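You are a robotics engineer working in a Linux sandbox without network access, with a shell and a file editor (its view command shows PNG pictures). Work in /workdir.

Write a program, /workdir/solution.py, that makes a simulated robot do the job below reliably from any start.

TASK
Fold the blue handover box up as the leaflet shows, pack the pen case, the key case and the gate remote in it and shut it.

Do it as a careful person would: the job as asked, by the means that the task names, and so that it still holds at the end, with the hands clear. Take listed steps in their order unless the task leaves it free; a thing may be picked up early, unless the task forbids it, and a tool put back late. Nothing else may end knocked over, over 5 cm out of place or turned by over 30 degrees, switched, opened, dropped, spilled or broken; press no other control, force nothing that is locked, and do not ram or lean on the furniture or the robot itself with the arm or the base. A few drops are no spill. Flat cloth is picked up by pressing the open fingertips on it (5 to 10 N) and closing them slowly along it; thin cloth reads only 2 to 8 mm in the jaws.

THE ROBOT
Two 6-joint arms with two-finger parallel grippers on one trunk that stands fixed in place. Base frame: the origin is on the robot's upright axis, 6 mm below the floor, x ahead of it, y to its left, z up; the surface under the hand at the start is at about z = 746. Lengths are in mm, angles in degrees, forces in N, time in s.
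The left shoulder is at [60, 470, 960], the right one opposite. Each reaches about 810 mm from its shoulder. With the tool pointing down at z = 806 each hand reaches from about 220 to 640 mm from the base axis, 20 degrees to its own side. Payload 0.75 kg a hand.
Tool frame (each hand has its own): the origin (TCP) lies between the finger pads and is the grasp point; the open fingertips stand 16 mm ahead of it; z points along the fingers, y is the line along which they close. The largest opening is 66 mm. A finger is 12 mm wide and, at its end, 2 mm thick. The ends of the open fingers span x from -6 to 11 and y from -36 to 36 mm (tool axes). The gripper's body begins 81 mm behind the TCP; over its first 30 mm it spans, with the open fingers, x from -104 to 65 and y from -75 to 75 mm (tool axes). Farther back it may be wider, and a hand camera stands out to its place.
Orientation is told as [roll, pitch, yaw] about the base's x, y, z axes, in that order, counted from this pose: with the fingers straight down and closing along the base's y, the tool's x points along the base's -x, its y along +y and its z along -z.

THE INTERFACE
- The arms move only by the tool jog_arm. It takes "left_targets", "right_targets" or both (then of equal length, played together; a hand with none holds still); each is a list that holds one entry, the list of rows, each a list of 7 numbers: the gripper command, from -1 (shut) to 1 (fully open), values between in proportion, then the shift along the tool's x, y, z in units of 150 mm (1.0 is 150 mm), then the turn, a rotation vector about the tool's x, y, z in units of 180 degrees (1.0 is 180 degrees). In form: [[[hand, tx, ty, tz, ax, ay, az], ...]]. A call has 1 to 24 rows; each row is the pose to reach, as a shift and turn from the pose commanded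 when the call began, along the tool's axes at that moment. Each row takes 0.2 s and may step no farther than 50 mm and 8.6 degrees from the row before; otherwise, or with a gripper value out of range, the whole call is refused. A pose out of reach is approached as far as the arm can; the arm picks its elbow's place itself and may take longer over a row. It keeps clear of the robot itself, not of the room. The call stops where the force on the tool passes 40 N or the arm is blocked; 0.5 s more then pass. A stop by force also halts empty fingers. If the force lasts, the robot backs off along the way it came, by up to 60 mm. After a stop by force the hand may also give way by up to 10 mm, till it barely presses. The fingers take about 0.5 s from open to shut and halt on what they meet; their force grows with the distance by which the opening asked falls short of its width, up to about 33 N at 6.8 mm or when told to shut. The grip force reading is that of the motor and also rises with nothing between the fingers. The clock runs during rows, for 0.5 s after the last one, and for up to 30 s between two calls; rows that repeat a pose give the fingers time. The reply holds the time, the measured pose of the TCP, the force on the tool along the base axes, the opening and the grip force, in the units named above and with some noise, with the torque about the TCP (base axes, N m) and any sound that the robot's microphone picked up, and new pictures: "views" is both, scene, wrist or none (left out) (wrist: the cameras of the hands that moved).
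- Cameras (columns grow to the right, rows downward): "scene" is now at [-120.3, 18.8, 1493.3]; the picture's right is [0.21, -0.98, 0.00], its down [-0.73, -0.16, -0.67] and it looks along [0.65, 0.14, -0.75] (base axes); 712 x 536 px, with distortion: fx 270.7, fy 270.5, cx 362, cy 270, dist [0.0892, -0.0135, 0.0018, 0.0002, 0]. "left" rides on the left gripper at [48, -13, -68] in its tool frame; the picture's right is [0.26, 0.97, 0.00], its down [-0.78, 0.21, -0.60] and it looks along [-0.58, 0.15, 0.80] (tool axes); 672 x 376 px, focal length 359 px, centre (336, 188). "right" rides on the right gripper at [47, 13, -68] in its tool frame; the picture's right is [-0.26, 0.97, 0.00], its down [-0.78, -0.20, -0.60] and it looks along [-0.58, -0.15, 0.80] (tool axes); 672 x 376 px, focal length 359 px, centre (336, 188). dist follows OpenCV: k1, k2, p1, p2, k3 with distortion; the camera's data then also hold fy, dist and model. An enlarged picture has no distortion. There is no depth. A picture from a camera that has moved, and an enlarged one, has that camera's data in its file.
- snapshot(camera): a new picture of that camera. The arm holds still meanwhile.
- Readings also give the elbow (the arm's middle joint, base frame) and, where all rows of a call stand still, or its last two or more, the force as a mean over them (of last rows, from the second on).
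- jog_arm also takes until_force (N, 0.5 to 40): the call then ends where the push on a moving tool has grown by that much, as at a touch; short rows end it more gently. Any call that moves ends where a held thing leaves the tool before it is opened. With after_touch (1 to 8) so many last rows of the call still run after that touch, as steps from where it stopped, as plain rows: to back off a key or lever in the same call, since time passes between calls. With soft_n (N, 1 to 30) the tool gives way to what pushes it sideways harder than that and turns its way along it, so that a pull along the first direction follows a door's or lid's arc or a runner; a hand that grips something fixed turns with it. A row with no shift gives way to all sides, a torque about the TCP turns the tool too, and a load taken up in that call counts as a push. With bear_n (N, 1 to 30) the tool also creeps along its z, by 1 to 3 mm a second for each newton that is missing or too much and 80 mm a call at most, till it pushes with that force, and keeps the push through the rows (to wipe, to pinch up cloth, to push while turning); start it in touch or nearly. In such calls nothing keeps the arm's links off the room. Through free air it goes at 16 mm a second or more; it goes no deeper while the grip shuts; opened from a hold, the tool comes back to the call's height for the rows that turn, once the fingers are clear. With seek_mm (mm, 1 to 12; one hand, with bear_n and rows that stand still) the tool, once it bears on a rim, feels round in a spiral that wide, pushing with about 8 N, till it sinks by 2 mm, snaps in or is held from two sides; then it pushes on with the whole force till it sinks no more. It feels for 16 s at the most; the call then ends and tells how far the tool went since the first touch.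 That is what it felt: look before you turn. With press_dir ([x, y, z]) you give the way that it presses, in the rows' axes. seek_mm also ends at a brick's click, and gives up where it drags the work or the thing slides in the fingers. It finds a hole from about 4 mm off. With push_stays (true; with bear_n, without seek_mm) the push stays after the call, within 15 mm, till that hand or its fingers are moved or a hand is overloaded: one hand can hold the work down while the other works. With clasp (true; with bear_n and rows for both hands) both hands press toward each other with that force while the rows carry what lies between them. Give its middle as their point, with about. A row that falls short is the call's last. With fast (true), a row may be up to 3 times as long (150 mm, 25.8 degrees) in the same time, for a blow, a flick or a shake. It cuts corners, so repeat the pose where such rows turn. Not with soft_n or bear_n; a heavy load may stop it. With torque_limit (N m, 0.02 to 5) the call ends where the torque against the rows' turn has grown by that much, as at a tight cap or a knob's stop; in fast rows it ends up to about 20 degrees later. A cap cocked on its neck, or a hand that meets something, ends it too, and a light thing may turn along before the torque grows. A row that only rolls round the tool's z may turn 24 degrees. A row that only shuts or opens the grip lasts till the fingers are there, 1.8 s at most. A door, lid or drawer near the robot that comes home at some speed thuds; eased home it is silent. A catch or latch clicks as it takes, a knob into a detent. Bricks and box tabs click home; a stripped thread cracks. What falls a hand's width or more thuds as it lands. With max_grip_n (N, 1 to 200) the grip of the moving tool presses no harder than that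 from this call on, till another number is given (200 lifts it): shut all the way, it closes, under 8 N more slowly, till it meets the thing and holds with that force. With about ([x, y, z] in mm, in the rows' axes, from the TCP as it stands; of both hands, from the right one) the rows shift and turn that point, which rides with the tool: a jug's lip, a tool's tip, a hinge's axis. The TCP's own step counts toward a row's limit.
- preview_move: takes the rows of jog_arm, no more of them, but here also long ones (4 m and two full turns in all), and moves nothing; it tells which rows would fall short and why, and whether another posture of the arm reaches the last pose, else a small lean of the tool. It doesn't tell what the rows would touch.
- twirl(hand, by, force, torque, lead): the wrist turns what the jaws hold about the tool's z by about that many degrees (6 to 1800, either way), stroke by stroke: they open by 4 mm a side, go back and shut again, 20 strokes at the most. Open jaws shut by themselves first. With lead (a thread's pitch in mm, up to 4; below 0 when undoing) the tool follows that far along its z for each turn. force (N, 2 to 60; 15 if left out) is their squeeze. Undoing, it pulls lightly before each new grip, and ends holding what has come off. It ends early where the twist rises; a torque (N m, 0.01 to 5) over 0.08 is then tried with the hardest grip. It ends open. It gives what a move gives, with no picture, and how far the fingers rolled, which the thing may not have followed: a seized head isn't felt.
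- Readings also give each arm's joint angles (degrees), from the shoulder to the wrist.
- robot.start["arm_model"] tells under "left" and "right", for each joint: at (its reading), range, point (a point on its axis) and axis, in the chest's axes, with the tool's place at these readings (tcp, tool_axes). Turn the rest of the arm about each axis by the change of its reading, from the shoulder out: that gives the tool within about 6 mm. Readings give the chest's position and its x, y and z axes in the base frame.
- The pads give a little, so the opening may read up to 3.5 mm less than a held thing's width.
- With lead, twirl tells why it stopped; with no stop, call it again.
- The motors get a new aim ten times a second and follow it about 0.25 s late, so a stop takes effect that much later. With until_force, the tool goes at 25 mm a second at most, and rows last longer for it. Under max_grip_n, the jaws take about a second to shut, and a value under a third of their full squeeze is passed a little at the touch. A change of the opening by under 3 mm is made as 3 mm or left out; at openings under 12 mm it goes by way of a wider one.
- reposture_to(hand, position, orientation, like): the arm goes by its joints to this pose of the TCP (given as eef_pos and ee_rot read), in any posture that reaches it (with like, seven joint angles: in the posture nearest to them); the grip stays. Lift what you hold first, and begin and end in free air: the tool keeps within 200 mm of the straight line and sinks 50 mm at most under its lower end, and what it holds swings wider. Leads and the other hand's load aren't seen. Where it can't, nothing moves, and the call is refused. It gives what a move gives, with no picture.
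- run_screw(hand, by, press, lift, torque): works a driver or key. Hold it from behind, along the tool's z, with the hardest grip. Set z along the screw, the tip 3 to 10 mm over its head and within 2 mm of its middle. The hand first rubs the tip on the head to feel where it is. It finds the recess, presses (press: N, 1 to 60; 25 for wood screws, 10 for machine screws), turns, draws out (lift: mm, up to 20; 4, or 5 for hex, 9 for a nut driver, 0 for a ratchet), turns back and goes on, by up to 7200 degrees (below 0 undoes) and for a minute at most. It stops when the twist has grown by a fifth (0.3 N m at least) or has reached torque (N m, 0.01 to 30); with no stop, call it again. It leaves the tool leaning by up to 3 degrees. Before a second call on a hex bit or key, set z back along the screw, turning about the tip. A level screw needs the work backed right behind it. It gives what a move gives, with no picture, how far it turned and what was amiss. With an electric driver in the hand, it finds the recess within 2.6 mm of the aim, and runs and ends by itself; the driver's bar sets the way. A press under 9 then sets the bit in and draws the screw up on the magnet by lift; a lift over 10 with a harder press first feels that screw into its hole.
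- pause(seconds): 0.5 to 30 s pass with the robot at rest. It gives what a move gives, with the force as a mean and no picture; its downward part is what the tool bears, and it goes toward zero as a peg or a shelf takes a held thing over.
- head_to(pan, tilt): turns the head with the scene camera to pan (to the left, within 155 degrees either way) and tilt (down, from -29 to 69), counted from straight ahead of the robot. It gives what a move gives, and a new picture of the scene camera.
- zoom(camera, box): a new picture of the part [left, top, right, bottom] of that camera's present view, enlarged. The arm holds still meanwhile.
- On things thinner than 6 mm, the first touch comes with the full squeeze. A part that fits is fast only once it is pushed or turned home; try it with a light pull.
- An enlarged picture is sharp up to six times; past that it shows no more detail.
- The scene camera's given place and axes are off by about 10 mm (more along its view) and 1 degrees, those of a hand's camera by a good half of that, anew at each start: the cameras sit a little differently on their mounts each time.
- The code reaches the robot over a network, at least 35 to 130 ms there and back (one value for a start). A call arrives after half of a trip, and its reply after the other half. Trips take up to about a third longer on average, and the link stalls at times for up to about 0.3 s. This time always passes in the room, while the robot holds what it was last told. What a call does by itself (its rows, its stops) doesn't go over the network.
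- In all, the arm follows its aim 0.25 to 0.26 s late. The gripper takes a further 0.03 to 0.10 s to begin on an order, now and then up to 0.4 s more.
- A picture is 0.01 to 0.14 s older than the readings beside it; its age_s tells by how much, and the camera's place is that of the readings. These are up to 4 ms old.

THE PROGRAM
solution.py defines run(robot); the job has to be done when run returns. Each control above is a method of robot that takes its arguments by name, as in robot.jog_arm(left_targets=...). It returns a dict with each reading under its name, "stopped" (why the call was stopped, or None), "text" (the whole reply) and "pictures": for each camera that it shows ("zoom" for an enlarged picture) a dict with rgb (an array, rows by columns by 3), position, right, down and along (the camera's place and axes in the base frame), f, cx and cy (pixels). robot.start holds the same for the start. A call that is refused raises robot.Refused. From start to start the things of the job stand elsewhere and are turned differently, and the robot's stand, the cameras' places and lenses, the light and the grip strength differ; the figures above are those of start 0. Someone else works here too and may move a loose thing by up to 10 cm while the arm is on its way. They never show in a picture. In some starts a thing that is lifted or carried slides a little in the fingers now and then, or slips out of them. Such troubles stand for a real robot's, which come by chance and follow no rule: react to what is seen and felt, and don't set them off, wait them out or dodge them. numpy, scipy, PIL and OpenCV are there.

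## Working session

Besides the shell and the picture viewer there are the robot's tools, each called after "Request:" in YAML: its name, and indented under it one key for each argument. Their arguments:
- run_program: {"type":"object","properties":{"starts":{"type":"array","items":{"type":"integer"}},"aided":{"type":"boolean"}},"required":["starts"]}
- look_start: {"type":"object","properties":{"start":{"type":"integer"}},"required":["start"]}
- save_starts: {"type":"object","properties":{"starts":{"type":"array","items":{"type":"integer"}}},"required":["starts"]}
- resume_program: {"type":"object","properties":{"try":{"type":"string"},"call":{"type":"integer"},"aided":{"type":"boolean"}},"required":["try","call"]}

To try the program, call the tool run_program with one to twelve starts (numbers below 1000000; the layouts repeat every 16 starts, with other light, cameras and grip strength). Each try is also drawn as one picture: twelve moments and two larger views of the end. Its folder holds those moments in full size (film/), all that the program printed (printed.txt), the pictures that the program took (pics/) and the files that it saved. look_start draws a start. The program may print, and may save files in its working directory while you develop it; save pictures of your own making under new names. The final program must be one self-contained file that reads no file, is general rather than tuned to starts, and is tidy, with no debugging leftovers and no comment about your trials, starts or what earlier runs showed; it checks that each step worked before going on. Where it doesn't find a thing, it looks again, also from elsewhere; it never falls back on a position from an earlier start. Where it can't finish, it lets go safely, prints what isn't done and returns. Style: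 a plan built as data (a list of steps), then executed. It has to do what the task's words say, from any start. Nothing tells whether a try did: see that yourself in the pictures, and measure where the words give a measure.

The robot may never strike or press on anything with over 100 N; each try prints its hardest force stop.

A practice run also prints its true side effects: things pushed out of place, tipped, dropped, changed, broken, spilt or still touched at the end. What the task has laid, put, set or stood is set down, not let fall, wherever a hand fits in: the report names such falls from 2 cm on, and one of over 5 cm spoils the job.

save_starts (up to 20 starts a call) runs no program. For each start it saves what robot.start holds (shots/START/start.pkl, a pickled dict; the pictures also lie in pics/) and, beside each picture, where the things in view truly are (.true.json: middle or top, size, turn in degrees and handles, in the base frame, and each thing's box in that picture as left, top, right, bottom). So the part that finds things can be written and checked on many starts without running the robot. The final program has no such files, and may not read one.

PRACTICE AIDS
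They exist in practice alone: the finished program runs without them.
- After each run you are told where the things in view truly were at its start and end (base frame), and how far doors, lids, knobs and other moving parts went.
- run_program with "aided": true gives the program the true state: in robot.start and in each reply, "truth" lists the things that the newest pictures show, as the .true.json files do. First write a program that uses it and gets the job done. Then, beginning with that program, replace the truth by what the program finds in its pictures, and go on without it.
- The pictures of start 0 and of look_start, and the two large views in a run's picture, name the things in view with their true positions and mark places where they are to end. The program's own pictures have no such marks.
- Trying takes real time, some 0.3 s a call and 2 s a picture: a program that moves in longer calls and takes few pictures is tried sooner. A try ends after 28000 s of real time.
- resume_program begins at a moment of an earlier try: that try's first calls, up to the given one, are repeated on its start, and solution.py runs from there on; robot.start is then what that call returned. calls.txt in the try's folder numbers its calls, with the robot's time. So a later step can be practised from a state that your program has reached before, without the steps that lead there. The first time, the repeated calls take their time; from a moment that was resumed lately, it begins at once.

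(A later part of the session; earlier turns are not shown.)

View /tmp/e511.png

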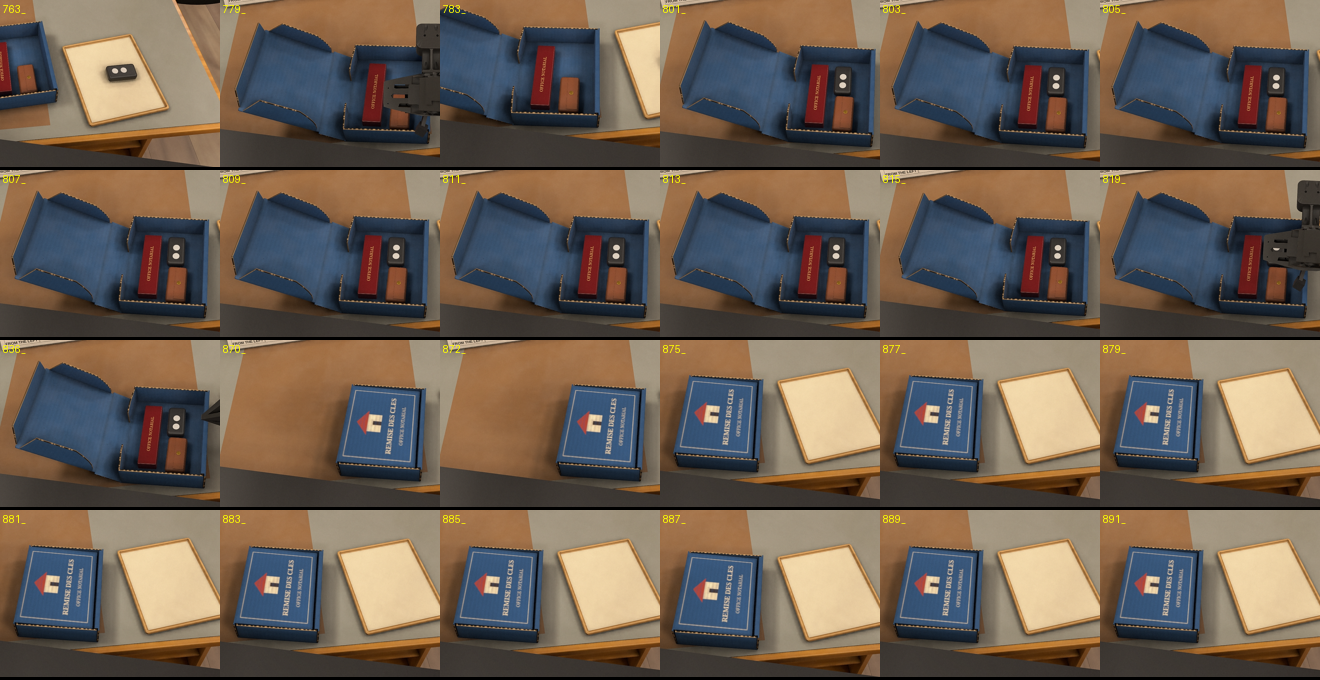

